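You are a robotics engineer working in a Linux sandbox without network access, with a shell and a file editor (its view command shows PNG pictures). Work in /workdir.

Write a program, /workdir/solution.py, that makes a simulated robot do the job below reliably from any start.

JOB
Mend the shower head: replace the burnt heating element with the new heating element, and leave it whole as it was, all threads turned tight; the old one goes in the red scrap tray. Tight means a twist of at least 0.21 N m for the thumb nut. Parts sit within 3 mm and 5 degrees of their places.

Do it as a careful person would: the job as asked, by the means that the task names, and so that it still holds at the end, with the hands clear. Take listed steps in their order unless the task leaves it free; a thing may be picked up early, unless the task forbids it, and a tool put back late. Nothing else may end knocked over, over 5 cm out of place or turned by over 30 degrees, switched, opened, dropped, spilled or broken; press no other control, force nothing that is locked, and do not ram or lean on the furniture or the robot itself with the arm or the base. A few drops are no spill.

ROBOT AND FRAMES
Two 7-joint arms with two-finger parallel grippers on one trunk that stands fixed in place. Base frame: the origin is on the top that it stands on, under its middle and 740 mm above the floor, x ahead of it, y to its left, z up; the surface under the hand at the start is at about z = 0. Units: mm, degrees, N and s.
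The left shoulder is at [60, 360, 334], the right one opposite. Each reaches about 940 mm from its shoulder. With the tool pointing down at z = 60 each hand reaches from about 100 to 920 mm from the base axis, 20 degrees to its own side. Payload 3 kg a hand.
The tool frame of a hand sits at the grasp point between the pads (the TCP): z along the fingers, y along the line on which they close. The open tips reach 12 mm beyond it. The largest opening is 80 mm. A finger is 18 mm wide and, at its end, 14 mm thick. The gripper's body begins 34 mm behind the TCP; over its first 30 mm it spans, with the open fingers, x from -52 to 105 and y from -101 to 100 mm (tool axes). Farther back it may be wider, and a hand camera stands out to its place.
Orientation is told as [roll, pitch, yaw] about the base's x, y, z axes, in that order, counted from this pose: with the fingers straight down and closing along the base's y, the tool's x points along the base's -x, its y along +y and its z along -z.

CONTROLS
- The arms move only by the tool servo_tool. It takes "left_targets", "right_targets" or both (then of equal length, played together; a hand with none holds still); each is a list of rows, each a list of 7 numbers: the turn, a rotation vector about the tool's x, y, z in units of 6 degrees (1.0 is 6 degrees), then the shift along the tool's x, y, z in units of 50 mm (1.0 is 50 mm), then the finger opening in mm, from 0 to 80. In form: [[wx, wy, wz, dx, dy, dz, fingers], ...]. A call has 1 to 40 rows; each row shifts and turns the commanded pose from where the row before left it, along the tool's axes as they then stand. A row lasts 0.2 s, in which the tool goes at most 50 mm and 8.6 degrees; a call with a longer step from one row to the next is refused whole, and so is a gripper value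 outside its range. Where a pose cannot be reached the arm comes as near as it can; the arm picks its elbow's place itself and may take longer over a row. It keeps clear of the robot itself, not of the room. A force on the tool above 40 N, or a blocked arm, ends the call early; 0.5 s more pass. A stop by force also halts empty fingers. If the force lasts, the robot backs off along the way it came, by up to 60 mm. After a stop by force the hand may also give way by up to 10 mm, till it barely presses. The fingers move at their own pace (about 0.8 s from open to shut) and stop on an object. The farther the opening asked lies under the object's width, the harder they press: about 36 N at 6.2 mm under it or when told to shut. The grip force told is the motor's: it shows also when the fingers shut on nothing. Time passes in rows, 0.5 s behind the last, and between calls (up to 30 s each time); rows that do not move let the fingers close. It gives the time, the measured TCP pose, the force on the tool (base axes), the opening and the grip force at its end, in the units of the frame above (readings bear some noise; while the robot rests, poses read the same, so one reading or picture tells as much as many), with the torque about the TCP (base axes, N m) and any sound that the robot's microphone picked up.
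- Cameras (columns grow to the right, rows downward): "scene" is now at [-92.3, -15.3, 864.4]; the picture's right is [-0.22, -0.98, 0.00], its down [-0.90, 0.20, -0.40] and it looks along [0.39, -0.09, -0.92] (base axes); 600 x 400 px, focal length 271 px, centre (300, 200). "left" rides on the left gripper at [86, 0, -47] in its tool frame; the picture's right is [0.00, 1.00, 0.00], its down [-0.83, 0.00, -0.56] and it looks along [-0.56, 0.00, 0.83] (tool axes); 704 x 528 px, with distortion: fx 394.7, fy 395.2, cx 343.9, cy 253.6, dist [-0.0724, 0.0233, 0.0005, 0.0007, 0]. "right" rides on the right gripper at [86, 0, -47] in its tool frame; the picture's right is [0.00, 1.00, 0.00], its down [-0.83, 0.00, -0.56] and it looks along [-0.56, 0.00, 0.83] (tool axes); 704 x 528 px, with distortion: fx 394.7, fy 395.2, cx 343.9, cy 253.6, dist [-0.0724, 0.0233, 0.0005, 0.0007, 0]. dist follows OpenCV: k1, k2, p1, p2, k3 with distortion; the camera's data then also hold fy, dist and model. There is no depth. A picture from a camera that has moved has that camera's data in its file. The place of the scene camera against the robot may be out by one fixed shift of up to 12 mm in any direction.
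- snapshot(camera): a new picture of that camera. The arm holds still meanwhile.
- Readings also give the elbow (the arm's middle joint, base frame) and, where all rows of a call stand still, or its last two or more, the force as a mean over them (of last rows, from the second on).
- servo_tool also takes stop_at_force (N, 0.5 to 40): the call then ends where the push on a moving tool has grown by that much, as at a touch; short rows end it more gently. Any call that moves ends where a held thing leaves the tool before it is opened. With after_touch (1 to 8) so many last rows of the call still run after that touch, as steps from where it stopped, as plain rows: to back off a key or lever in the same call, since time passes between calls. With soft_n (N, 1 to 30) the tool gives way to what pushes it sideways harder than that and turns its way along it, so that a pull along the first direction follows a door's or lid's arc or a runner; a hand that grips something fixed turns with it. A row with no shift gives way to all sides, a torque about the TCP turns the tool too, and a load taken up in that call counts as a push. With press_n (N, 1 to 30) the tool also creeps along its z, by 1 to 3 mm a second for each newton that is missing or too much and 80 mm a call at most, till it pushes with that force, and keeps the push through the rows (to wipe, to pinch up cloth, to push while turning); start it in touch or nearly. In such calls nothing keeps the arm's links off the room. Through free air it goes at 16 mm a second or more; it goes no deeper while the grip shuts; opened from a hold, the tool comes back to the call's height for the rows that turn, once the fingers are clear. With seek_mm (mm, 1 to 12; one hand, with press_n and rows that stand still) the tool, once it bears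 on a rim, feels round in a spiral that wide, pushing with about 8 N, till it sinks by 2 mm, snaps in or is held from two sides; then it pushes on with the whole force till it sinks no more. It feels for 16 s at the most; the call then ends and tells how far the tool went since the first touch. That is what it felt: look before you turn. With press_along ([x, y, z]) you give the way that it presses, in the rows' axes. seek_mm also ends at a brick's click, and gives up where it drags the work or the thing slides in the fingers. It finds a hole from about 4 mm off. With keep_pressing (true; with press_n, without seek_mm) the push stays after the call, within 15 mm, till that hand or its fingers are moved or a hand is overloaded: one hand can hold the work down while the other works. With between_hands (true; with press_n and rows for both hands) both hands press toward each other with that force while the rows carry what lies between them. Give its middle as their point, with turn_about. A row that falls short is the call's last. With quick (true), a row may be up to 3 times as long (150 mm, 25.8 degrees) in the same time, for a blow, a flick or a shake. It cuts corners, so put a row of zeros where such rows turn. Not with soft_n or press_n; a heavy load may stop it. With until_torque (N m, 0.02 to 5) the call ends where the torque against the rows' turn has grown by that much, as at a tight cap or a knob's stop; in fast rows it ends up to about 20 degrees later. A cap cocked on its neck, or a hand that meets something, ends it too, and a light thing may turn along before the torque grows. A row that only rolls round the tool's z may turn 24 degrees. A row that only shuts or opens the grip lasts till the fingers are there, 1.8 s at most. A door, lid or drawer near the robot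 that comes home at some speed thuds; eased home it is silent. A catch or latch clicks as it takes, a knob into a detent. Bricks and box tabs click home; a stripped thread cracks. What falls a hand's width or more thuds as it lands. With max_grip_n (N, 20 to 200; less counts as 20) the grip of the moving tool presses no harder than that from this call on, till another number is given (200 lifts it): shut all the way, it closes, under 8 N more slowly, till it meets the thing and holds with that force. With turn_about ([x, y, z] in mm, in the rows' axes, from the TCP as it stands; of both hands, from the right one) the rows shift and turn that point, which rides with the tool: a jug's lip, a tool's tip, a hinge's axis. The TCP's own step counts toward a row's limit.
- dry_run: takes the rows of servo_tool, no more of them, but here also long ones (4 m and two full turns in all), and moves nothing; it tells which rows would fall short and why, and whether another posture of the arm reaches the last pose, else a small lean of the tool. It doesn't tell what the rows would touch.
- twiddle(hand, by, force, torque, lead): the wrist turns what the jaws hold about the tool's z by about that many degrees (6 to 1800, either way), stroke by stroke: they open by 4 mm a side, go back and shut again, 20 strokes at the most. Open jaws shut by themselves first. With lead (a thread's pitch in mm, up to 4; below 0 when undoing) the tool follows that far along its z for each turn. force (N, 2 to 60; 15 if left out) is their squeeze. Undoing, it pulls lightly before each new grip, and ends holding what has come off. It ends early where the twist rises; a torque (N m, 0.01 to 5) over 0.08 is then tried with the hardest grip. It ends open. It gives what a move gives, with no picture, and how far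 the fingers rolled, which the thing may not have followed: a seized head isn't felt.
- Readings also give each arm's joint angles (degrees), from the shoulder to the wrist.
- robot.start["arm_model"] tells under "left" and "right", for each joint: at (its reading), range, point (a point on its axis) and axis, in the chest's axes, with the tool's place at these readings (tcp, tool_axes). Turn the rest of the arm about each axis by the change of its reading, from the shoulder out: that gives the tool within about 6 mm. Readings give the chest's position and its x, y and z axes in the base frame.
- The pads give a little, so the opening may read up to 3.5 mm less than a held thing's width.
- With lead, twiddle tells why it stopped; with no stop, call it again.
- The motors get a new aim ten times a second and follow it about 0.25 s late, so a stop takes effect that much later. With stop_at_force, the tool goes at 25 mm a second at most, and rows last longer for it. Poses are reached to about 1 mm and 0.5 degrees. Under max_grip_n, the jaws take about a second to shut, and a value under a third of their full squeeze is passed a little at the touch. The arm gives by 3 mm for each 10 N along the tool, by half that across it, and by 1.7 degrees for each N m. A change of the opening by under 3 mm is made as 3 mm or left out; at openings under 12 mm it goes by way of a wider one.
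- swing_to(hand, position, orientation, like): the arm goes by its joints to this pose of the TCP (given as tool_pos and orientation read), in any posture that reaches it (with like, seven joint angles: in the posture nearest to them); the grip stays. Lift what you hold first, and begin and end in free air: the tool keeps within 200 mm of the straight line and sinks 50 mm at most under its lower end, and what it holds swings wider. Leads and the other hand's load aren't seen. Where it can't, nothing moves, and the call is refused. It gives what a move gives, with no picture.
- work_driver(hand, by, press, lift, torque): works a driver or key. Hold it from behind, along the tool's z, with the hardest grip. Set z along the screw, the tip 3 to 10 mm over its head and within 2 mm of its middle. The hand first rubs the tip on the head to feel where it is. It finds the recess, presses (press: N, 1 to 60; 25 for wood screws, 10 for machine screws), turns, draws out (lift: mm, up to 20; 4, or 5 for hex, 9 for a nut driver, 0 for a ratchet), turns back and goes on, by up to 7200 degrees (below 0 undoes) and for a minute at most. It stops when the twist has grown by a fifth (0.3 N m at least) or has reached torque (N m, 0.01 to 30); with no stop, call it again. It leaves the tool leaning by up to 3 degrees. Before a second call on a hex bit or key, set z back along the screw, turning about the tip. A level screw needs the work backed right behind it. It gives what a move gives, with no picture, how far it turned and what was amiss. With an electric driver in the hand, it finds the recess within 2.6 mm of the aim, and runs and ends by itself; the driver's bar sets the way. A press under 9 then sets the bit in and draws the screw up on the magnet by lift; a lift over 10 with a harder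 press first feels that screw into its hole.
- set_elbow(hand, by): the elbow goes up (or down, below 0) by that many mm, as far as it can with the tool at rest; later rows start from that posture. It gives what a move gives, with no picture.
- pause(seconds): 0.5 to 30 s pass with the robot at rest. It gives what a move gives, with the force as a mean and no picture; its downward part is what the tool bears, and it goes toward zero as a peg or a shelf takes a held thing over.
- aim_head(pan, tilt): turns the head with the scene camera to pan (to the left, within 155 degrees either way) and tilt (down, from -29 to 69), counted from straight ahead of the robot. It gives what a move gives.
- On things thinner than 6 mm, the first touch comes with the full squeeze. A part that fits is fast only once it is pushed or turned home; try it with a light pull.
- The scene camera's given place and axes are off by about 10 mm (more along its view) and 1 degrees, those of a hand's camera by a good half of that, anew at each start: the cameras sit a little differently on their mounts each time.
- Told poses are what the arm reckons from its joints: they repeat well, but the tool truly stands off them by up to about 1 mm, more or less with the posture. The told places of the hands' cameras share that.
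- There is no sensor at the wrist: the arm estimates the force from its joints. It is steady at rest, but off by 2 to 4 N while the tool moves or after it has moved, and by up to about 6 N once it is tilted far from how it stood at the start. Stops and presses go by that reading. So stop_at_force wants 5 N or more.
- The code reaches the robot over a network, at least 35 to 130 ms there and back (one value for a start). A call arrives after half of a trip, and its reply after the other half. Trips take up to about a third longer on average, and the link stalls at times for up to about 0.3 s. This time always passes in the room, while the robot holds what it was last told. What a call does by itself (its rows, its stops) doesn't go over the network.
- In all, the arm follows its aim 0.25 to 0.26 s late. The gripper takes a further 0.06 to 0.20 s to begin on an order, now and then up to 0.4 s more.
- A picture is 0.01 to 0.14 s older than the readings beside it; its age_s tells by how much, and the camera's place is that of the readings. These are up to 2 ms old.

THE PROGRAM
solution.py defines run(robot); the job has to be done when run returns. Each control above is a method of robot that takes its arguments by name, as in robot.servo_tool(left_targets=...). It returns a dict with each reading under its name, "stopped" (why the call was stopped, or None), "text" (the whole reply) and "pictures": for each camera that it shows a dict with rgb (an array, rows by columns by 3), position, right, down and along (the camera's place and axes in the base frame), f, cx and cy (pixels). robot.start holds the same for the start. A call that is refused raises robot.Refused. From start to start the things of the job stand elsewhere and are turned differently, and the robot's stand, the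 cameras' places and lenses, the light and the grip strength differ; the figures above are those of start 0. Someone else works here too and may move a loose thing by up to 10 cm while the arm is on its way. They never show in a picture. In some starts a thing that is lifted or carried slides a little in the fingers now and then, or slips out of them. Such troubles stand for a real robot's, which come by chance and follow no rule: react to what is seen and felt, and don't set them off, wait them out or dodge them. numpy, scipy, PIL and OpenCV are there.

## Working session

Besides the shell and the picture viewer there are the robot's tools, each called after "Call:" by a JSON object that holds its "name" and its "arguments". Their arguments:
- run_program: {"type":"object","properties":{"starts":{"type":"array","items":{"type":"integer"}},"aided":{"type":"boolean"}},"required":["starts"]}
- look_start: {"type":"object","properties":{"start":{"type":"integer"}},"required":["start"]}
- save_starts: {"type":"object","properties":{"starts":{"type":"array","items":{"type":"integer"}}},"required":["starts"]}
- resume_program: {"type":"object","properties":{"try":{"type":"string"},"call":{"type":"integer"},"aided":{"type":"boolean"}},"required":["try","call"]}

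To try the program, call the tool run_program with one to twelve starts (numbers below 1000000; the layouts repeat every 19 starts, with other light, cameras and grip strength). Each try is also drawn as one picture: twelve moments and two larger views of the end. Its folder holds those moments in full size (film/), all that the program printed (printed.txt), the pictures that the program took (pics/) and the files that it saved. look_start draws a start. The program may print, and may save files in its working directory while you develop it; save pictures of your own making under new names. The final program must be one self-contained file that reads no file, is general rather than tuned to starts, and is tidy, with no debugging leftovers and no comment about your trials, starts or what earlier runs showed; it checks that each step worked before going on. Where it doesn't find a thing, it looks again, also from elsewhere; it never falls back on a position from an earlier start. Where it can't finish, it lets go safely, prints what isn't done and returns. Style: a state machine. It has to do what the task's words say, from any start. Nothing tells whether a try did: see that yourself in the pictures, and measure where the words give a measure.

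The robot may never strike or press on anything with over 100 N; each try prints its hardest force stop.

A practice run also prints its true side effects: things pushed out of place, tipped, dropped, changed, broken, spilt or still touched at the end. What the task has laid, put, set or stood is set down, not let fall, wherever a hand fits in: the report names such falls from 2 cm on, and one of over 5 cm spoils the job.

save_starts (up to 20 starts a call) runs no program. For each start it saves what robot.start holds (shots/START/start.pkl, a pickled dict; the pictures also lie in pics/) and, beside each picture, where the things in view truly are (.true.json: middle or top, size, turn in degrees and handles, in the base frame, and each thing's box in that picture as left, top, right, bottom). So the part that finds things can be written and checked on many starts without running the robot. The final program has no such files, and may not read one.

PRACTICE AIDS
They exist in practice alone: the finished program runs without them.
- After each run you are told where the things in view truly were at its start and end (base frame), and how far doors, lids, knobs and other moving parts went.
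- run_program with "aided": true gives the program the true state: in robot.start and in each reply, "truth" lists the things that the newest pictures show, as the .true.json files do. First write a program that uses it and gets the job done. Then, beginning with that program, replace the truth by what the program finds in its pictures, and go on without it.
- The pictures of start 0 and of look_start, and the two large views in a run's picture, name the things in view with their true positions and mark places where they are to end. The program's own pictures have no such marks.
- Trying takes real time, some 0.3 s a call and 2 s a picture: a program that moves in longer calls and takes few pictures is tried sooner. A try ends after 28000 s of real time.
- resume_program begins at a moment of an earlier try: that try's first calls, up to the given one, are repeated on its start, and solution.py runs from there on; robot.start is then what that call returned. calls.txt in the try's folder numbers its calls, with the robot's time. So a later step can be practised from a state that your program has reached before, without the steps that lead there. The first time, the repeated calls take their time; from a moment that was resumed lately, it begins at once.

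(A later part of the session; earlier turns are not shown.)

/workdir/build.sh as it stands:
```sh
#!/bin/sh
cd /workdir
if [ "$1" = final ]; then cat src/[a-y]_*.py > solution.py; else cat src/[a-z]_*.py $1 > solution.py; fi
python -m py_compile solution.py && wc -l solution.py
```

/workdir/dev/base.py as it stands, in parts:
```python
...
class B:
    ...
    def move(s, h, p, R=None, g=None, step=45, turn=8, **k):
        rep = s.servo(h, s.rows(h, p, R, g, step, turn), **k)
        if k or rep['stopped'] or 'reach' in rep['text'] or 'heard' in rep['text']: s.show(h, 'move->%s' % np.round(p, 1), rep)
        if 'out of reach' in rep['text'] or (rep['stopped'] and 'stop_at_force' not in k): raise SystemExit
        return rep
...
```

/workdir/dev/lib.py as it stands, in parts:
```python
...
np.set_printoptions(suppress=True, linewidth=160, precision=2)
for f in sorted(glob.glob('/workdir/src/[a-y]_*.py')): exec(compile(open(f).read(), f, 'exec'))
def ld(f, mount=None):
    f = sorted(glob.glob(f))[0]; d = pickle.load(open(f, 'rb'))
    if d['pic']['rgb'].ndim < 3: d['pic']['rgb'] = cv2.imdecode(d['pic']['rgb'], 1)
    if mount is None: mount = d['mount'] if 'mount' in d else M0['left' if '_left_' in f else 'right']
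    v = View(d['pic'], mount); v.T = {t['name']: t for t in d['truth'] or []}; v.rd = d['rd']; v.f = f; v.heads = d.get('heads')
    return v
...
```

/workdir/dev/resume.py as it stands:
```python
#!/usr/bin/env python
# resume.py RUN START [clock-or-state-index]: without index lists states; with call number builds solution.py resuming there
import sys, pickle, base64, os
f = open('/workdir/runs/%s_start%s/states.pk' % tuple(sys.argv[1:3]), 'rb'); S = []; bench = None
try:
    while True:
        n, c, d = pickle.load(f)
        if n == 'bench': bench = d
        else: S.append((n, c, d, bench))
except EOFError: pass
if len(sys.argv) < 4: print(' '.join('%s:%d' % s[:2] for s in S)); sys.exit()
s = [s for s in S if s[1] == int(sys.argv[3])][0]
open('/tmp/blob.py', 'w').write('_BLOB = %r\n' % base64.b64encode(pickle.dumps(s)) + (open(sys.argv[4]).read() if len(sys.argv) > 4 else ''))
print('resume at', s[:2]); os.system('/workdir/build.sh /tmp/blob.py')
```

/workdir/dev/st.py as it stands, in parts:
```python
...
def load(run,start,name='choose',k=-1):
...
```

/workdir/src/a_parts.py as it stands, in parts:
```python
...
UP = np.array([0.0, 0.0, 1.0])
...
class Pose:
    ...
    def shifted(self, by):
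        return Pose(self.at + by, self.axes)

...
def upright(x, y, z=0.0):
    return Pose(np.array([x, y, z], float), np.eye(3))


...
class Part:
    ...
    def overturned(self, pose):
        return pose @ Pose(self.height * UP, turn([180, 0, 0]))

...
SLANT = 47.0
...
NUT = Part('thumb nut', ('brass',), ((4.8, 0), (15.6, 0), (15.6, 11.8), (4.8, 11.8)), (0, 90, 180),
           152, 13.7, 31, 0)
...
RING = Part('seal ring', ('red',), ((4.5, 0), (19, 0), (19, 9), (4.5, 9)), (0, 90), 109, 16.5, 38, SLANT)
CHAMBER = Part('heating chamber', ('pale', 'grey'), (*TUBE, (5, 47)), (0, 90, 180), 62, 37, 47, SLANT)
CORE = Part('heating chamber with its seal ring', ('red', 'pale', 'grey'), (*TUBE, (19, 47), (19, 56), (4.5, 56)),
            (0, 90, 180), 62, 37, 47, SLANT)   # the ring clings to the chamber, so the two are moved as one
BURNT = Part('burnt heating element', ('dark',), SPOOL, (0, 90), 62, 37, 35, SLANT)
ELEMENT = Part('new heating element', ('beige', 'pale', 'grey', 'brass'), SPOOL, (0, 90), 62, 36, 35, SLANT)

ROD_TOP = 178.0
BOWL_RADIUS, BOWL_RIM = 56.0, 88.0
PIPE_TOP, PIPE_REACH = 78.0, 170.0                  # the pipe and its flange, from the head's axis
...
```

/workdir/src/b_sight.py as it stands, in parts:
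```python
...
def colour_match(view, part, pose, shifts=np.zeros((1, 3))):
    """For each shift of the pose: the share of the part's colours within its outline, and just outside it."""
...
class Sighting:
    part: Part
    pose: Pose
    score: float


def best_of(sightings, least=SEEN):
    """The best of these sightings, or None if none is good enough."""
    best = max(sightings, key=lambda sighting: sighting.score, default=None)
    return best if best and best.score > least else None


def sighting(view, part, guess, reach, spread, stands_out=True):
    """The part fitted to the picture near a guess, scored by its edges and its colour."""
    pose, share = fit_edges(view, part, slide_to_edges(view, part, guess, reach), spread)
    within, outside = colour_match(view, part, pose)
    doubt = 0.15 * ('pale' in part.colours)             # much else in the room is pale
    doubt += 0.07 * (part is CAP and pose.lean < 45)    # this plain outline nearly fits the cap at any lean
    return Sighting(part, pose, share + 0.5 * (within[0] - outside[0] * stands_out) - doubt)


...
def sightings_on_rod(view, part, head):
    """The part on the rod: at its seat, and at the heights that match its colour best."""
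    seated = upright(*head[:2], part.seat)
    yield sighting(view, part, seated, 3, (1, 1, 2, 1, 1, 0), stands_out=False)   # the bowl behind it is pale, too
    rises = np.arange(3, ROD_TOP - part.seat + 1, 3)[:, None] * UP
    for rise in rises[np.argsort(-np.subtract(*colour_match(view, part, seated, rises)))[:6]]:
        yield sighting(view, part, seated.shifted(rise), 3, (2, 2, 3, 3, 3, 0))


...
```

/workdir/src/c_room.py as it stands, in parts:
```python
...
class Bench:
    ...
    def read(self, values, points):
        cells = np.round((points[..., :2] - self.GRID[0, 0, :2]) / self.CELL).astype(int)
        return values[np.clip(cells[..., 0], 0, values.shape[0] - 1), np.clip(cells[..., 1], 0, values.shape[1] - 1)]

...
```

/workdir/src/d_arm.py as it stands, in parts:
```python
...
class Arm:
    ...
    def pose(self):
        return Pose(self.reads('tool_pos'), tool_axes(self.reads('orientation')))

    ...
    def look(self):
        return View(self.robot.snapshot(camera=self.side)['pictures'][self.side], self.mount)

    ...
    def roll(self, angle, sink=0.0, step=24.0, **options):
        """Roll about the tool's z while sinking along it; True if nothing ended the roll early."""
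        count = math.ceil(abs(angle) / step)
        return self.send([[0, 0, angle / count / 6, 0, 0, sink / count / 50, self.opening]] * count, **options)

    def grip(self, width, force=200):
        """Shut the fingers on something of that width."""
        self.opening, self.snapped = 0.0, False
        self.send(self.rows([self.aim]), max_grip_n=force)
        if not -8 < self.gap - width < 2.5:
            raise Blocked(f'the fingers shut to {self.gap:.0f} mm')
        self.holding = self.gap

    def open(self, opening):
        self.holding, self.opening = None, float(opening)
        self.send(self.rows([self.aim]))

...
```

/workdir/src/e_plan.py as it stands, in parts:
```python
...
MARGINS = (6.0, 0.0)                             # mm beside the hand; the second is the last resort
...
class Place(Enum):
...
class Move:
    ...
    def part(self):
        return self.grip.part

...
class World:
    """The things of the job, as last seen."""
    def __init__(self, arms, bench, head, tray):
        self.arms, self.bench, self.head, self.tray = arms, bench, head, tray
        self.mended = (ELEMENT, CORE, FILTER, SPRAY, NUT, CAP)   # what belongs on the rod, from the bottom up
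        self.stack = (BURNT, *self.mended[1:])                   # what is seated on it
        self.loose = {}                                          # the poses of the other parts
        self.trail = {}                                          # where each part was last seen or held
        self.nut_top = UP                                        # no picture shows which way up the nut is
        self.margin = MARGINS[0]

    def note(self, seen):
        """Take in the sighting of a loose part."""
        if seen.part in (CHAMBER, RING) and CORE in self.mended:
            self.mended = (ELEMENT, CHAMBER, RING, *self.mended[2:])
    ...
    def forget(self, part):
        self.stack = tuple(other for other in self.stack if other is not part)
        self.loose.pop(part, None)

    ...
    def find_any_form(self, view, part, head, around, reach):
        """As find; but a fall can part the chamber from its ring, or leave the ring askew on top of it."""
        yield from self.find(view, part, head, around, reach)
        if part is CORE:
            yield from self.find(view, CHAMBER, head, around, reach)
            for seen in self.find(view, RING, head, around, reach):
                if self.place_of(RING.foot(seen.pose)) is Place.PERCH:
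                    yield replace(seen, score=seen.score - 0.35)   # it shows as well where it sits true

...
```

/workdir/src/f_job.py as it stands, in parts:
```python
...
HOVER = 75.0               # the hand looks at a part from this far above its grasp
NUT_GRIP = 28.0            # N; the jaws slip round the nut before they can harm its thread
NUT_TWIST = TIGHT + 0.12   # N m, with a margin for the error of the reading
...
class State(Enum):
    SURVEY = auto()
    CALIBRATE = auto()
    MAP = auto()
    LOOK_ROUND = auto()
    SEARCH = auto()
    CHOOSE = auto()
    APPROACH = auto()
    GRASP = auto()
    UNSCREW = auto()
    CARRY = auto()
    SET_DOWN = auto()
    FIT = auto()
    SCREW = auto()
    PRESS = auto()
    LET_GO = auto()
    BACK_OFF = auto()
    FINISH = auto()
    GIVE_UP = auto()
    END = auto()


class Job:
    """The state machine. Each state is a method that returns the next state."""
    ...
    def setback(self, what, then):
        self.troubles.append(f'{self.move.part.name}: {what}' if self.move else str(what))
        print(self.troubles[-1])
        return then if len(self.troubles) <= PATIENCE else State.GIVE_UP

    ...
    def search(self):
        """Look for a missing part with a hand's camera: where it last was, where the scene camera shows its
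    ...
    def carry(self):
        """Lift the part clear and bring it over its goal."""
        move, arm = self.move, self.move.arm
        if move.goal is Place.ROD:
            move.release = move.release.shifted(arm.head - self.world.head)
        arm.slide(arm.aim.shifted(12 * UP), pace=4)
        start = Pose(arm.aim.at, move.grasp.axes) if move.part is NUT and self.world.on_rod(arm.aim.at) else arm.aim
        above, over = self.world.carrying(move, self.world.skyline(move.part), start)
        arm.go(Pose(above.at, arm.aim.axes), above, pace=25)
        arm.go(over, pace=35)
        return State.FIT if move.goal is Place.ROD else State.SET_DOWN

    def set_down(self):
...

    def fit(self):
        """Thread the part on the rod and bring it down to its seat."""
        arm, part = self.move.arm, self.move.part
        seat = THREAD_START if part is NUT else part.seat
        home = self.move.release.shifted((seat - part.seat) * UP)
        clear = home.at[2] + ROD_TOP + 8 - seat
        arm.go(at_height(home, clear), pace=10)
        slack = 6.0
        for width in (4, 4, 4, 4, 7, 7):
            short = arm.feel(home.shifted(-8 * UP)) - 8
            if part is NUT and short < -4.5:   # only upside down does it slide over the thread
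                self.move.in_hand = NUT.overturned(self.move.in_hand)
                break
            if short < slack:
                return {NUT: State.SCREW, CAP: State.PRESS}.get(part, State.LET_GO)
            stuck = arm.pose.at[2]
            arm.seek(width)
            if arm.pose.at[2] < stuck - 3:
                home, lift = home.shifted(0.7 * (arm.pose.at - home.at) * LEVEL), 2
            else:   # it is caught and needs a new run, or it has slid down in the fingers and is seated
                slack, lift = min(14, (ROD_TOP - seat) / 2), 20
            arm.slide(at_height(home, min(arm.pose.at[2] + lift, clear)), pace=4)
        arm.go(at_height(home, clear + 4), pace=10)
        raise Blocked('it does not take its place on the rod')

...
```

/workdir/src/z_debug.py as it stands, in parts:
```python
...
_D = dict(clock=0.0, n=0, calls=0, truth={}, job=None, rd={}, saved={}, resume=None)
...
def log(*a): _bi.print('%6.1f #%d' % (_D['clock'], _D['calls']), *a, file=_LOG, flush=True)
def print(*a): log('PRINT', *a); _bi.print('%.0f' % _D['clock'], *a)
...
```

View /workdir/view/a.png

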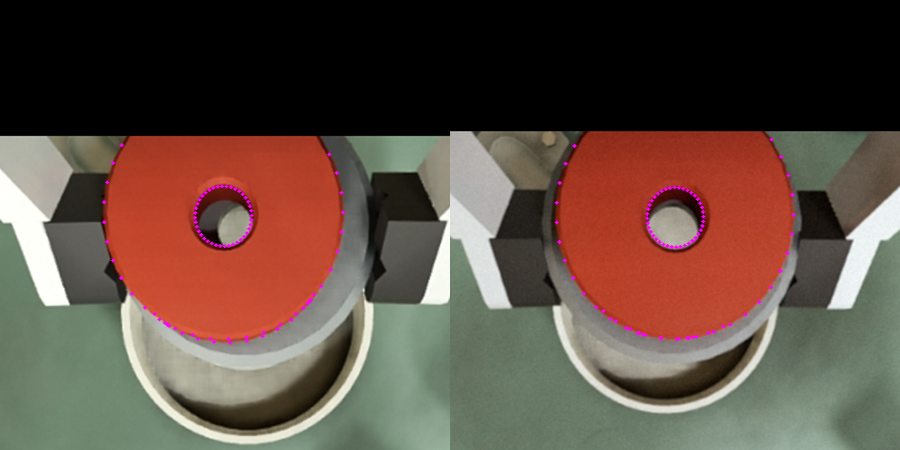

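```bash
cd /workdir; cat > /tmp/n.py <<'E'
import glob,re
for d in sorted(glob.glob('/workdir/runs/061_start*')+glob.glob('/workdir/runs/059_start*')):
    L=open(d+'/log.txt').read().split('\n')
    i=[k for k,l in enumerate(L) if ' SCREW ' in l][-1]; j=[k for k,l in enumerate(L) if ' LET_GO' in l and k>i][0]
    S=L[i+1:j]; g=[k for k,l in enumerate(S) if 'max_grip_n' in l][-1]
    tz=lambda l: float(l.split(' Tz ')[1].split()[0])
    print(d[-11:], 'before %.2f idle %.2f'%(tz(S[g-4]),tz(S[g-1])),' '.join('%.2f'%(tz(l)-tz(S[g-1])) for l in S[g:]), ' after open %.2f'%(tz(L[j+1])-tz(S[g-1])), 'z',S[-1].split(' p [')[1].split(']')[0].split(',')[2], 'regrips',sum('max_grip_n' in l for l in S))
E
python /tmp/n.py
```

```text
059_start38 before 0.12 idle 0.00 -0.03 -0.25 0.03 0.48  after open -0.09 z  164.4 regrips 10
059_start39 before -0.13 idle -0.03 -0.01 0.39  after open -0.02 z  164.2 regrips 9
059_start40 before 0.05 idle 0.03 0.01 0.07 -0.05 -0.03 -0.03 0.02 0.27 0.37  after open -0.01 z  163.6 regrips 10
059_start41 before -0.11 idle -0.09 -0.05 0.16 -0.05 0.01 -0.04 0.63  after open 0.13 z  163.6 regrips 10
059_start42 before -0.12 idle -0.05 0.01 0.08 0.11 0.07 0.07 0.10 0.04 0.34  after open 0.01 z  163.0 regrips 10
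059_start43 before 0.12 idle 0.09 0.05 0.36  after open -0.06 z  164.2 regrips 11
059_start44 before 0.17 idle 0.07 0.07 0.28 0.37  after open 0.02 z  164.5 regrips 10
059_start45 before -0.11 idle -0.14 -0.08 0.64  after open 0.13 z  163.9 regrips 10
059_start46 before -0.34 idle -0.11 -0.04 0.04 0.04 -0.06 -0.06 0.16 0.28 0.27 0.26 0.43  after open -0.01 z  164.2 regrips 10
059_start47 before -0.06 idle -0.12 0.16 0.23 0.53  after open 0.07 z  163.9 regrips 10
059_start48 before 0.03 idle 0.04 0.13 0.41  after open 0.11 z  164.5 regrips 10Traceback (most recent call last):
  File "/tmp/n.py", line 4, in <module>
    i=[k for k,l in enumerate(L) if ' SCREW ' in l][-1]; j=[k for k,l in enumerate(L) if ' LET_GO' in l and k>i][0]
      ~~~~~~~~~~~~~~~~~~~~~~~~~~~~~~~~~~~~~~~~~~~~~^^^^
IndexError: list index out of range
```

```bash
cd /workdir; cat > /tmp/p.py <<'E'
def let_go(self):
    _D['job']=self; _D['state']='probe'
    arm=self.move.arm
    for _ in range(10): arm.roll(3)
    arm.open(43); arm.roll(-40); arm.roll(10,step=5); arm.grip(31,200)
    for _ in range(14): arm.roll(3)
    arm.open(43); arm.roll(-10,step=5); arm.grip(31,200)
    for _ in range(14): arm.roll(-2)
    arm.open(43)
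    return State.END
Job.let_go=let_go
E
N=$(grep -E "LET_GO thumb" runs/061_start55/log.txt | tail -1 | sed 's/.*#\([0-9]*\) .*/\1/'); echo $N; python dev/resume.py 061 55 $N /tmp/p.py; grep -B12 "#$N LET_GO" runs/061_start55/log.txt | sed 's/ p \[.*o \[/ o [/; s/F \[[^]]*\]//' | cut -c1-150
```

```text
353
1716 solution.py
resume at ('let_go', 353)
 670.2 #342     l 12  o [0.1, -0.2, 78.7]  Tz 0.04 gap 43.2 
 671.1 #343     l 1  o [0.1, -0.2, 78.1]  Tz 0.08 gap 43.2 
 672.5 #344     l 1 {'max_grip_n': 28.0} o [0.2, -0.2, 78.1]  Tz 0.15 gap 29.3 
 675.5 #345     l 12 {'until_torque': 0.35} o [0.0, 0.0, 168.0]  Tz -0.09 gap 29.3 
 676.7 #346     l 1  o [0.0, 0.0, 168.1]  Tz -0.07 gap 43.2 
 679.1 #347     l 9  o [-0.1, -0.2, 3.5]  Tz -0.06 gap 43.2 
 680.3 #348     l 3  o [-0.1, -0.1, -11.8]  Tz 0.08 gap 43.2 
 681.7 #349     l 1 {'max_grip_n': 28.0} o [-0.1, -0.2, -11.7]  Tz 0.08 gap 29.3 
 682.5 #350     l 1  o [-0.1, -0.2, -14.5]  Tz -0.06 gap 29.3 
 683.4 #351     l 1  o [-0.1, -0.2, -17.6]  Tz 0.17 gap 29.3 
 684.2 #352     l 1  o [-0.1, -0.2, -20.5]  Tz 0.21 gap 29.3 
 685.0 #353     l 1  o [0.0, -0.2, -22.7]  Tz 0.66 gap 29.5 
 685.0 #353 LET_GO thumb nut
```

Call:
{"name": "resume_program", "arguments": {"try": "061_start55", "call": 353, "aided": true}}

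```text
start 55: the program ran to its end; ended at 726 s after 46 calls; force stops 0; side effects: none; picture: runs/066_start55/film.png
truly, at the start (base frame, mm): heating element middle [190.0, 199.0, 21.0], turned 161.0 degrees; spray head middle [270.0, 40.0, 120.0], turned -90.0 degrees; thumb nut middle [270.0, 40.0, 158.0], turned -90.0 degrees; end cap middle [270.0, 40.0, 175.0], turned -90.0 degrees; scrap top [320.0, -260.0, 4.0], turned -90.0 degrees; washer tin middle [640.0, 500.0, 159.0], turned -90.0 degrees; shower leaflet middle [563.0, 42.0, 133.0], turned -92.0 degrees; putty tin middle [640.0, -480.0, 146.0], turned -90.0 degrees
truly, at the end (base frame, mm): heating element middle [270.0, 40.0, 83.0], turned -174.0 degrees; heating chamber middle [271.0, 40.0, 86.0], turned -97.0 degrees; seal ring middle [270.0, 39.0, 114.0], turned -97.0 degrees; filter screen middle [271.0, 40.0, 126.0], turned -93.0 degrees; spray head middle [270.0, 40.0, 120.0], turned 79.0 degrees; end cap middle [351.0, -140.0, 9.0], turned -168.0 degrees; burnt heating element middle [307.0, -260.0, 25.0], turned -143.0 degrees; scrap top [320.0, -260.0, 4.0], turned -90.0 degrees; shower leaflet middle [563.0, 42.0, 133.0], turned -92.0 degrees; red scrap tray middle [320.0, -260.0, 14.0], turned -90.0 degrees
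```

```bash
cd /workdir; cat runs/066_start55/log.txt | sed 's/ p \[.*o \[[^,]*,[^,]*,/ o [/; s/F \[[^]]*\]//' | cut -c12-150
```

```text
     l 1  o [ -25.9]  Tz 0.36 gap 30.7 
     l 1  o [ -29.2]  Tz 0.46 gap 31.0 
     l 1  o [ -32.2]  Tz 0.29 gap 31.2 
     l 1  o [ -35.4]  Tz 0.25 gap 31.4 
     l 1  o [ -38.2]  Tz 0.12 gap 31.4 
     l 1  o [ -41.3]  Tz 0.0 gap 31.4 
     l 1  o [ -44.6]  Tz 0.11 gap 31.4 
     l 1  o [ -47.5]  Tz -0.07 gap 31.2 
     l 1  o [ -50.9]  Tz -0.05 gap 31.0 
     l 1  o [ -53.7]  Tz -0.06 gap 30.7 
     l 1  o [ -53.8]  Tz -0.07 gap 42.7 
     l 2  o [ -13.3]  Tz -0.07 gap 42.7 
     l 2  o [ -23.8]  Tz -0.08 gap 42.7 
     l 1 {'max_grip_n': 200} o [ -23.4]  Tz 0.26 gap 30.0 
     l 1  o [ -25.7]  Tz 0.53 gap 30.5 
     l 1  o [ -28.9]  Tz 0.43 gap 31.0 
     l 1  o [ -31.9]  Tz 0.31 gap 31.2 
     l 1  o [ -35.0]  Tz 0.3 gap 31.4 
     l 1  o [ -38.2]  Tz 0.21 gap 31.4 
     l 1  o [ -41.5]  Tz 0.04 gap 31.4 
     l 1  o [ -44.5]  Tz 0.19 gap 31.4 
     l 1  o [ -47.6]  Tz 0.07 gap 31.2 
     l 1  o [ -50.5]  Tz 0.03 gap 31.0 
     l 1  o [ -53.7]  Tz -0.03 gap 30.7 
     l 1  o [ -57.1]  Tz -0.05 gap 30.0 
     l 1  o [ -59.8]  Tz -0.14 gap 29.8 
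     l 1  o [ -62.4]  Tz 0.2 gap 29.3 
     l 1  o [ -65.3]  Tz 0.03 gap 29.3 
     l 1  o [ -65.9]  Tz -0.06 gap 43.2 
     l 2  o [ -55.7]  Tz -0.13 gap 43.2 
     l 1 {'max_grip_n': 200} o [ -55.9]  Tz -0.2 gap 30.7 
     l 1  o [ -54.8]  Tz -0.65 gap 30.7 
     l 1  o [ -52.7]  Tz -0.61 gap 31.0 
     l 1  o [ -50.5]  Tz -0.44 gap 31.2 
     l 1  o [ -48.5]  Tz -0.4 gap 31.2 
     l 1  o [ -46.2]  Tz -0.27 gap 31.4 
     l 1  o [ -44.4]  Tz -0.21 gap 31.4 
     l 1  o [ -42.4]  Tz -0.2 gap 31.4 
     l 1  o [ -40.1]  Tz -0.24 gap 31.4 
     l 1  o [ -38.2]  Tz -0.15 gap 31.4 
     l 1  o [ -36.1]  Tz -0.22 gap 31.2 
     l 1  o [ -34.0]  Tz -0.09 gap 31.2 
     l 1  o [ -31.8]  Tz -0.07 gap 31.0 
     l 1  o [ -30.0]  Tz 0.02 gap 30.7 
     l 1  o [ -27.9]  Tz 0.03 gap 30.5 
     l 1  o [ -27.8]  Tz 0.05 gap 43.4 
```

```bash
cd /workdir; cat dev/sub.py; cat > /tmp/e.py <<'E'
import re
def sub(f,a,b):
    s=open('/workdir/src/'+f).read(); assert s.count(a)==1,(f,a,s.count(a)); open('/workdir/src/'+f,'w').write(s.replace(a,b))
sub('a_parts.py',"""            (0, 90, 180), 62, 37, 47, SLANT)   # the ring clings to the chamber, so the two are moved as one
""","""            (0, 90, 180), 62, 37, 47, SLANT)   # the ring can cling to the chamber, so the two are moved as one
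""")
sub('a_parts.py',"""ROD_TOP = 178.0
""","""ON_CHAMBER = upright(0, 0, CHAMBER.height)          # the ring's pose in the chamber's frame
ROD_TOP = 178.0
""")
sub('b_sight.py',"""    return Sighting(part, pose, share""","""    doubt += 0.5 * (part is CORE and colour_match(view, RING, pose @ ON_CHAMBER)[0][0] < 0.5)   # its ring is gone
    return Sighting(part, pose, share""")
sub('e_plan.py',"""        self.margin = MARGINS[0]

    def note(self, seen):
        \"\"\"Take in the sighting of a loose part.\"\"\"
""","""        self.ring_askew = False                                  # if so, it has to be fitted on its own
        self.margin = MARGINS[0]

    def note(self, seen):
        \"\"\"Take in the sighting of a loose part.\"\"\"
        if seen.part is CORE and self.ring_askew:
            seen = replace(seen, part=RING, pose=seen.pose @ ON_CHAMBER)
""")
sub('f_job.py',"""    SET_DOWN = auto()
""","""    SET_DOWN = auto()
    CHECK_RING = auto()
""")
sub('f_job.py',"""        return State.FIT if move.goal is Place.ROD else State.SET_DOWN
""","""        if move.goal is not Place.ROD:
            return State.SET_DOWN
        return State.CHECK_RING if move.part is CORE else State.FIT
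""")
sub('f_job.py',"""    def fit(self):
""","""    def check_ring(self):
        \"\"\"See that the ring lies true on the chamber in the hand, as the rod would push it off otherwise.\"\"\"
        arm = self.move.arm
        view, true = arm.look(), arm.pose @ self.move.in_hand @ ON_CHAMBER
        seen = best_of(sighting(view, RING, true.shifted(-slid * UP), 6, (3, 3, 3, 1, 1, 0)) for slid in (0, 5, 10))
        if seen and math.dist(seen.pose.at[:2], true.at[:2]) < RING_PLAY:
            return State.FIT
        self.world.ring_askew = True
        return self.setback('the ring has shifted', State.BACK_OFF)

    def fit(self):
""")
sub('f_job.py',"""            if part is NUT and short < -4.5:   # only upside down does it slide over the thread
                self.move.in_hand = NUT.overturned(self.move.in_hand)
                break
""","""            if short < -4.5:
                if part is NUT:             # only upside down does it slide over the thread
                    self.move.in_hand = NUT.overturned(self.move.in_hand)
                elif self.world.stack:      # what should bear it is not there
                    self.world.forget(self.world.stack[-1])
                break
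""")
sub('f_job.py',"""NUT_GRIP = 28.0 ""","""RING_PLAY = 2.3            # mm off the chamber's axis at which the ring still finds the rod
NUT_GRIP = 28.0 """)
E
python /tmp/e.py; cat > /tmp/v.py <<'E'
exec(open('/workdir/dev/lib.py').read())
for f in sorted(glob.glob('/workdir/runs/0[56][19]_start*/my*with-its-seal-ring.pkl')):
    v=ld(f); t=v.T.get('heating chamber')
    if not t or t['tilt']>5: continue
    p=upright(*t['centre'][:2],t['foot_top_z'][0]); s=sighting(v,CORE,p,4,(3,3,0,0,0,10))
    r=sighting(v,RING,p@ON_CHAMBER,4,(3,3,0,0,0,10))
    print(f.split('runs/')[1][:32],t['foot_top_z'][0],'%.2f red %.2f'%(s.score,colour_match(v,RING,s.pose@ON_CHAMBER)[0][0]),'ring %.2f %.1f'%(r.score,math.dist(r.pose.at[:2],s.pose.at[:2])), end=' | ' if 'let_go' not in f or t['foot_top_z'][0]<5 else '\n')
E
python /tmp/v.py | sed 's/_start//g; s/\/my[0-9]*_[a-z]*_[a-z_]*[a-z-]*//g'
```

```text
def sub(f, a, b):
    f = '/workdir/' + f; s = open(f).read(); assert s.count(a) == 1, (f, a, s.count(a)); open(f, 'w').write(s.replace(a, b))
0518 0.0 1.11 red 1.00 ring 1.29 0.2 | 0518 62.0 0.32 red 0.82 ring 0.91 0.1
05938 0.0 1.08 red 1.00 ring 1.28 0.2 | 05938 0.0 1.09 red 1.00 ring 1.19 0.2 | 05938 62.0 0.30 red 0.83 ring 0.93 0.1
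05939 0.0 1.12 red 1.00 ring 1.30 0.0 | 05939 0.0 1.09 red 1.00 ring 1.30 0.1 | 05939 62.0 0.36 red 0.82 ring 0.97 0.1
05940 0.0 1.11 red 1.00 ring 1.30 0.1 | 05940 0.0 1.12 red 1.00 ring 1.30 0.2 | 05940 62.0 0.37 red 0.84 ring 0.95 0.2
05941 0.0 1.08 red 1.00 ring 1.30 0.0 | 05941 0.0 1.09 red 1.00 ring 1.30 0.0 | 05941 62.0 0.22 red 0.85 ring 0.90 0.1
05942 0.0 1.11 red 1.00 ring 1.24 0.0 | 05942 0.0 1.09 red 1.00 ring 1.26 0.0 | 05942 62.0 0.33 red 0.87 ring 0.98 0.1
05943 0.0 1.05 red 1.00 ring 1.30 0.1 | 05943 0.0 1.04 red 1.00 ring 1.30 0.1 | 05943 62.0 0.47 red 0.82 ring 1.04 0.0
05944 0.0 1.14 red 1.00 ring 1.30 0.1 | 05944 0.0 1.14 red 1.00 ring 1.29 0.0 | 05944 62.0 0.25 red 0.82 ring 0.90 0.7
05945 0.0 1.13 red 1.00 ring 1.28 0.1 | 05945 0.0 1.11 red 1.00 ring 1.28 0.0 | 05945 62.0 0.27 red 0.84 ring 0.93 0.4
05946 0.0 1.11 red 1.00 ring 1.29 0.0 | 05946 0.0 1.11 red 1.00 ring 1.27 0.0 | 05946 62.0 0.35 red 0.81 ring 1.00 0.0
05947 0.0 1.12 red 1.00 ring 1.30 0.1 | 05947 0.0 1.13 red 1.00 ring 1.30 0.1 | 05947 62.0 0.29 red 0.82 ring 0.93 0.3
05948 0.0 1.12 red 1.00 ring 1.27 0.1 | 05948 0.0 1.13 red 1.00 ring 1.28 0.0 | 05948 62.0 0.36 red 0.83 ring 0.88 0.3
05949 0.0 1.14 red 1.00 ring 1.30 0.0 | 06149 0.0 1.15 red 1.00 ring 1.30 0.0 | 06149 0.0 1.14 red 1.00 ring 1.30 0.0 | 06149 62.0 0.26 red 0.82 ring 0.93 0.1
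06150 0.0 1.14 red 0.99 ring 1.29 0.2 | 06150 0.0 1.14 red 1.00 ring 1.28 0.1 | 06150 62.0 0.31 red 0.84 ring 0.92 0.2
06151 0.0 1.12 red 1.00 ring 1.30 0.1 | 06152 0.0 1.11 red 1.00 ring 1.29 0.2 | 06152 0.0 1.09 red 1.00 ring 1.29 0.2 | 06152 62.0 0.42 red 0.85 ring 0.95 0.1
06153 0.0 1.07 red 1.00 ring 1.26 0.1 | 06153 0.0 1.09 red 1.00 ring 1.27 0.1 | 06153 62.0 0.32 red 0.81 ring 0.92 0.3
06154 0.0 1.15 red 1.00 ring 1.30 0.0 | 06154 0.0 1.14 red 1.00 ring 1.28 0.1 | 06154 62.0 -0.25 red 0.00 ring 0.21 5.7
06155 0.0 1.04 red 1.00 ring 1.26 0.0 | 06155 0.0 1.04 red 1.00 ring 1.24 0.0 | 06155 62.0 0.31 red 0.82 ring 0.97 0.1
06156 0.0 1.08 red 1.00 ring 1.25 0.0 | 06156 0.0 1.08 red 1.00 ring 1.30 0.0 | 06156 62.0 0.36 red 0.83 ring 0.93 0.1
06158 0.0 1.08 red 1.00 ring 1.29 0.1 | 06158 0.0 1.08 red 1.00 ring 1.28 0.2 | 06158 62.0 0.34 red 0.82 ring 0.88 0.2
06164 0.0 1.12 red 0.97 ring 1.28 0.1 | 06164 0.0 1.15 red 0.99 ring 1.29 0.1 | 06164 62.0 0.38 red 0.84 ring 0.96 0.1
06168 0.0 1.15 red 1.00 ring 1.28 0.3 | 06168 0.0 1.16 red 1.00 ring 1.30 0.2 | 06168 62.0 0.40 red 0.82 ring 0.93 0.5
06171 0.0 1.15 red 1.00 ring 1.30 0.1 | 06171 0.0 1.15 red 1.00 ring 1.30 0.1 | 06171 62.0 0.44 red 0.84 ring 0.91 0.2
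```

```bash
cd /workdir; cat > /tmp/p.py <<'E'
World.ring_askew=False
_l0=_load
def _load(robot,blob):
    job,state=_l0(robot,blob); return job,State.CHECK_RING
E
python dev/resume.py 061 54 241 /tmp/p.py
cat > dev/audit.py <<'E'
import sys,re,glob,os,pickle
for run in sys.argv[1:]:
  for d in sorted(glob.glob('/workdir/runs/%s_start*'%run),key=lambda d:int(d.split('start')[1])):
    L=open(d+'/log.txt').read().split('\n'); out=[]; goal=None; state=None; tz=[]; ev=[]; last=''
    for i,l in enumerate(L):
        if '  move ' in l: goal='ROD' in l; name=l.split('  move ')[1].split(' ROD')[0]
        m=re.match(r'\s*[\d.]+ #\d+ ([A-Z_]{3,}) ',l)
        if m and m[1]!='PRINT':
            if state=='SCREW' and m[1]=='LET_GO': out.append('Tz%.2f'%(tz[-1]))
            state=m[1]
        if ' Tz ' in l: tz.append(float(l.split(' Tz ')[1].split()[0])); last=l
        if ' snap my' in l: pic=l.split(' snap ')[1].strip()
        if state=='CHECK_RING' and ' best ' in l:
            at=[float(x) for x in re.search(r'\[(.*?)\]',l)[1].split()]; p=[float(x) for x in re.search(r'p \[(.*?)\]',last)[1].split(',')]
            out.append('(off %.1f)'%((at[0]-p[0])**2+(at[1]-p[1])**2)**.5)
        if state=='LET_GO' and goal and ' best ' in l:
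            t=re.search(r'TRUE \[(.*?)\] foot (\S+) tilt (\S+)',l); out.append('%s/%s'%(t[2].replace('.0',''),t[3]) if t else '?')
            if 'with its' in name:
                r=[t for t in pickle.load(open(d+'/'+pic+'.pkl','rb'))['truth'] if t['name']=='seal ring']
                out.append('ring%d/%s'%(r[0]['foot_top_z'][0],r[0]['tilt']) if r else 'ring?')
        if 'heard: snap' in l and state in('PRESS','FIT'): out.append('snap')
        if 'crack' in l: ev.append('CRACK '+l[:8])
        if 'leant on' in l: ev.append('LEAN '+l[:8])
        if 'PRINT' in l and 'mended' not in l:
            nxt=next((x for x in L[i:] if ' best ' in x and 'TRUE' in x),'')
            ev.append('\n      %s [%s] at %s -> %s'%(l.split('PRINT')[1][:60]+l[:7],state,(re.search(r'p (\[.*?\])',last) or 'xx')[1],nxt.split('TRUE')[-1]))
    print(os.path.basename(d),*out,*ev)
E
```

```text
1731 solution.py
resume at ('fit', 241)
```

Call:
{"name": "resume_program", "arguments": {"try": "061_start54", "call": 241, "aided": true}}

```text
start 54: the program ran to its end; ended at 899 s after 222 calls; force stops 0; side effects: none; picture: runs/067_start54/film.png
truly, at the start (base frame, mm): heating element middle [296.0, 148.0, 21.0], turned 115.0 degrees; spray head middle [220.0, -10.0, 120.0], turned -90.0 degrees; thumb nut middle [220.0, -10.0, 158.0], turned -90.0 degrees; end cap middle [220.0, -10.0, 175.0], turned -90.0 degrees; scrap top [270.0, -310.0, 4.0], turned -90.0 degrees; putty tin middle [590.0, -530.0, 146.0], turned -90.0 degrees; shower leaflet middle [575.0, -4.0, 133.0], turned -86.0 degrees; washer tin middle [590.0, 450.0, 159.0], turned -90.0 degrees
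truly, at the end (base frame, mm): spray head middle [221.0, -10.0, 120.0], turned -90.0 degrees; thumb nut middle [220.0, -10.0, 158.0], turned 22.0 degrees; end cap middle [220.0, -10.0, 175.0], turned -120.0 degrees; burnt heating element middle [265.0, -306.0, 25.0], turned -8.0 degrees; scrap top [270.0, -310.0, 4.0], turned -90.0 degrees; washer tin middle [590.0, 450.0, 159.0], turned -90.0 degrees
0 heating chamber with its seal ring: the ring has shifted
898 The shower head is mended, and the burnt element lies in the scrap tray.
```

```bash
cd /workdir; dev/lg 067 54 0 2000 | grep -E "best|move|PRINT|[A-Z]{4}_?[A-Z]* " | grep -v -E "LOOK_ROUND|CHOOSE|GRASP|APPROACH|CARRY" | cut -c1-190
```

```text
 0.0 #241 CHECK_RING core
 0.0 #242 best seal ring [221.3 -7. 232.4] lean 0 1.12 | [219.3 -5.6 239.9] lean 0 0.67 TRUE [222.0,-7.0,233.0] foot 229.0 tilt 0
 0.0 #242 PRINT core: the ring has shifted
 0.0 #242 BACK_OFF core
 473.6 #246 SET_DOWN core
 488.8 #252 best ts seal ring [ 332.5 -138.8 28. ] lean 0 0.81 | [ 329. -139. 28.] lean 180 0.77 TRUE [330.0,-139.0,24.0] foot 0.0 tilt 0
 496.5 #259 move seal ring BENCH left [ 332.5 -138.8 63.5] [0. 0.] -> [370. 160. 16.5] [0. 0.] cost 461 cpu 0.8
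 503.2 #261 best seal ring [ 332.7 -138.7 51.5] lean 0 1.19 | [ 326.6 -132.3 66. ] lean 90 0.63 TRUE [333.0,-139.0,52.0] foot 47.0 tilt 0
 517.7 #267 SET_DOWN seal ring
 529.6 #272 best seal ring [370.1 160.3 4.5] lean 0 1.19 | [362.4 162.8 19. ] lean 90 0.56 TRUE [371.0,160.0,5.0] foot 0.0 tilt 0
 535.3 #279 move heating chamber ROD left [ 332.5 -138.8 37. ] [ 47. -30.] -> [219.3 -9.9 99. ] [47. 25.] cost 247 cpu 0.1
 541.5 #281 best ting chamber [ 329.4 -139.3 23.5] lean 0 0.96 | [ 329.4 -139.2 23.5] lean 180 0.85 TRUE [330.0,-139.0,24.0] foot 0.0 tilt 0
 580.0 #295 best ting chamber [219.7 -10.2 86. ] lean 0 0.92 | [ 179.3 -118.6 23.5] lean 90 0.44 TRUE [221.0,-10.0,86.0] foot 62.0 tilt 0
 586.8 #302 move seal ring ROD right [370.1 160.3 16.5] [47. 90.] -> [219.3 -9.9 125.5] [47. 0.] cost 283 cpu 0.1
 594.0 #304 best seal ring [370. 159.9 4.5] lean 0 1.30 | [371. 161. 19.] lean 90 0.61 TRUE [371.0,160.0,5.0] foot 0.0 tilt 0
 629.8 #318 best seal ring [219. -9.3 113.5] lean 0 1.00 | [218. -12.1 128.4] lean 0 0.96 TRUE [220.0,-9.0,114.0] foot 109.0 tilt 0
 636.1 #325 move filter screen ROD right [170.3 199.4 19.3] [ 47. -75.] -> [219.3 -9.9 137.3] [47. 0.] cost 261 cpu 0.1
 643.0 #327 best ilter screen [170.3 199.3 8. ] lean 0 1.19 | [171.2 199.2 8. ] lean 180 0.79 TRUE [171.0,200.0,8.0] foot 0.0 tilt 0
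 675.3 #341 best ilter screen [219.1 -10. 125.5] lean 0 1.20 | [218.8 -10.8 131.8] lean 0 0.99 TRUE [220.0,-10.0,126.0] foot 118.0 tilt 0
 680.1 #346 move spray head ROD left [ 89.9 -160. 64.2] [0. 0.] -> [219.3 -9.9 152.2] [0. 0.] cost 646 cpu 0.1
 686.8 #348 best spray head [ 89.9 -160.3 32. ] lean 0 0.79 | [ 82.5 -152.4 32. ] lean 180 0.36 TRUE [90.0,-160.0,32.0] foot 0.0 tilt 0
 716.4 #360 best spray head [220.1 -9.5 119.8] lean 0 0.74 | [218.6 -8.4 122.1] lean 1 0.73 TRUE [221.0,-10.0,120.0] foot 88.0 tilt 0
 721.3 #365 move thumb nut ROD left [ 370.1 -221. 13.7] [ 0. 40.] -> [219.3 -9.9 165.7] [0. 0.] cost 435 cpu 0.1
 728.3 #367 best thumb nut [ 369.8 -221.1 5.9] lean 0 0.97 | [ 363.1 -216.6 15.6] lean 90 0.70 TRUE [370.0,-221.0,6.0] foot 0.0 tilt 0
 755.2 #378 SCREW thumb nut
 843.9 #434 best thumb nut [220.4 -10. 157.9] lean 0 1.04 | [219.3 -8.3 160.7] lean 0 0.92 TRUE [220.0,-10.0,158.0] foot 152.0 tilt 0
 848.9 #439 move end cap ROD right [308.2 259.4 14. ] [0. 0.] -> [219.3 -9.9 180. ] [0. 0.] cost 451 cpu 0.1
 856.2 #441 best end cap [308.5 259.2 8.9] lean 0 1.09 | [308.6 258.7 10. ] lean 90 0.87 TRUE [309.0,260.0,9.0] foot 0.0 tilt 0
 881.4 #452 PRESS end cap
 893.1 #459 best end cap [219.1 -10.1 174.5] lean 0 1.07 | [217.8 -12.7 180.4] lean 0 0.80 TRUE [220.0,-10.0,175.0] foot 166.0 tilt 0
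 898.5 #463 FINISH 
 898.5 #463 PRINT The shower head is mended,and the burnt element lies in the scrap tray.
```

```bash
cd /workdir; cat > /tmp/m.py <<'E'
import re,glob,collections
R=collections.defaultdict(list)
for d in sorted(glob.glob('/workdir/runs/0[56]*_start*/log.txt')):
    if d.split('runs/')[1][:3]<'056': continue
    goal=state=None
    for l in open(d):
        if '  move ' in l: goal='ROD' in l
        m=re.match(r'\s*[\d.]+ #\d+ ([A-Z_]{3,}) (.*)',l)
        if m and m[1]!='PRINT': state=m[1]; name=m[2]
        if state=='LET_GO' and goal and ' best ' in l:
            S=re.findall(r'\[([^\]]*)\] lean (\d+) (-?[\d.]+)',l); t=re.search(r'TRUE \[(.*?)\]',l)
            if len(S)==2: R[name].append((round(float(S[0][2])-float(S[1][2]),2),float(S[0][2]),float(S[0][0].split()[2]),float(S[1][0].split()[2])))
for k,v in R.items(): print(k,len(v),'least score',sorted(x[1] for x in v)[:4],'z',min(x[2] for x in v),max(x[2] for x in v),'\n    ',sorted(v)[:5])
E
python /tmp/m.py
```

```text
new heating element 27 least score [0.76, 0.76, 0.79, 0.79] z 82.4 83.0 
     [(0.11, 0.84, 82.9, 17.5), (0.14, 0.84, 82.9, 17.5), (0.36, 0.76, 82.7, 142.1), (0.36, 0.8, 82.7, 154.3), (0.37, 0.81, 82.8, 17.5)]
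heating chamber 5 least score [0.77, 0.82, 0.89, 0.9] z 85.7 86.0 
     [(0.28, 0.77, 85.9, 23.5), (0.36, 0.82, 85.7, 23.5), (0.48, 0.92, 86.0, 23.5), (0.49, 0.89, 85.8, 23.5), (0.54, 0.9, 86.0, 154.8)]
seal ring 5 least score [0.95, 0.97, 0.97, 1.0] z 113.1 115.5 
     [(0.0, 0.97, 115.5, 131.5), (0.04, 1.0, 113.5, 128.4), (0.06, 0.95, 113.2, 116.3), (0.1, 0.97, 113.1, 116.4), (0.11, 1.02, 113.1, 119.0)]
filter screen 28 least score [0.98, 1.07, 1.08, 1.09] z 125.5 129.2 
     [(0.01, 1.08, 129.2, 125.5), (0.01, 1.11, 129.2, 126.0), (0.02, 1.07, 129.0, 126.0), (0.02, 1.14, 125.7, 129.0), (0.03, 1.11, 125.6, 129.5)]
spray head 28 least score [0.69, 0.71, 0.74, 0.74] z 119.5 120.3 
     [(0.01, 0.74, 119.8, 122.1), (0.03, 0.78, 120.0, 122.2), (0.04, 0.78, 120.1, 125.8), (0.07, 0.76, 120.0, 122.3), (0.07, 0.77, 120.0, 122.8)]
thumb nut 31 least score [0.9, 0.91, 0.93, 0.94] z 5.9 158.2 
     [(0.0, 0.99, 5.9, 5.9), (0.01, 0.96, 5.9, 5.9), (0.02, 0.9, 5.9, 5.9), (0.02, 1.02, 5.9, 5.9), (0.03, 0.96, 157.9, 161.1)]
end cap 27 least score [1.03, 1.05, 1.06, 1.06] z 174.5 175.0 
     [(0.03, 1.07, 174.9, 177.7), (0.06, 1.06, 174.5, 177.3), (0.07, 1.12, 174.8, 177.6), (0.08, 1.14, 174.6, 177.3), (0.13, 1.08, 174.9, 177.8)]
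heating chamber with its seal ring 23 least score [0.73, 0.73, 0.75, 0.75] z 89.2 90.6 
     [(0.27, 0.73, 89.9, 142.6), (0.27, 0.75, 90.6, 23.5), (0.29, 0.79, 89.8, 149.6), (0.33, 0.75, 89.5, 23.5), (0.33, 0.76, 89.2, 23.5)]
```

```bash
cd /workdir; cat > /tmp/e.py <<'E'
import sys; sys.path.insert(0,'/workdir/dev')
from sub import sub
sub('src/b_sight.py',"""        yield sighting(view, part, seated.shifted(rise), 3, (2, 2, 3, 3, 3, 0))
""","""        yield sighting(view, part, seated.shifted(rise), 3, (2, 2, 3, 3, 3, 0)).doubted(0.1)   # few parts hang there
""")
sub('src/b_sight.py',"""    score: float

""","""    score: float

    def doubted(self, by):
        return replace(self, score=self.score - by)

""")
sub('src/e_plan.py',"yield replace(seen, score=seen.score - 0.35)   #","yield seen.doubted(0.35)   #")
E
python /tmp/e.py; ./build.sh
```

```text
1729 solution.py
```

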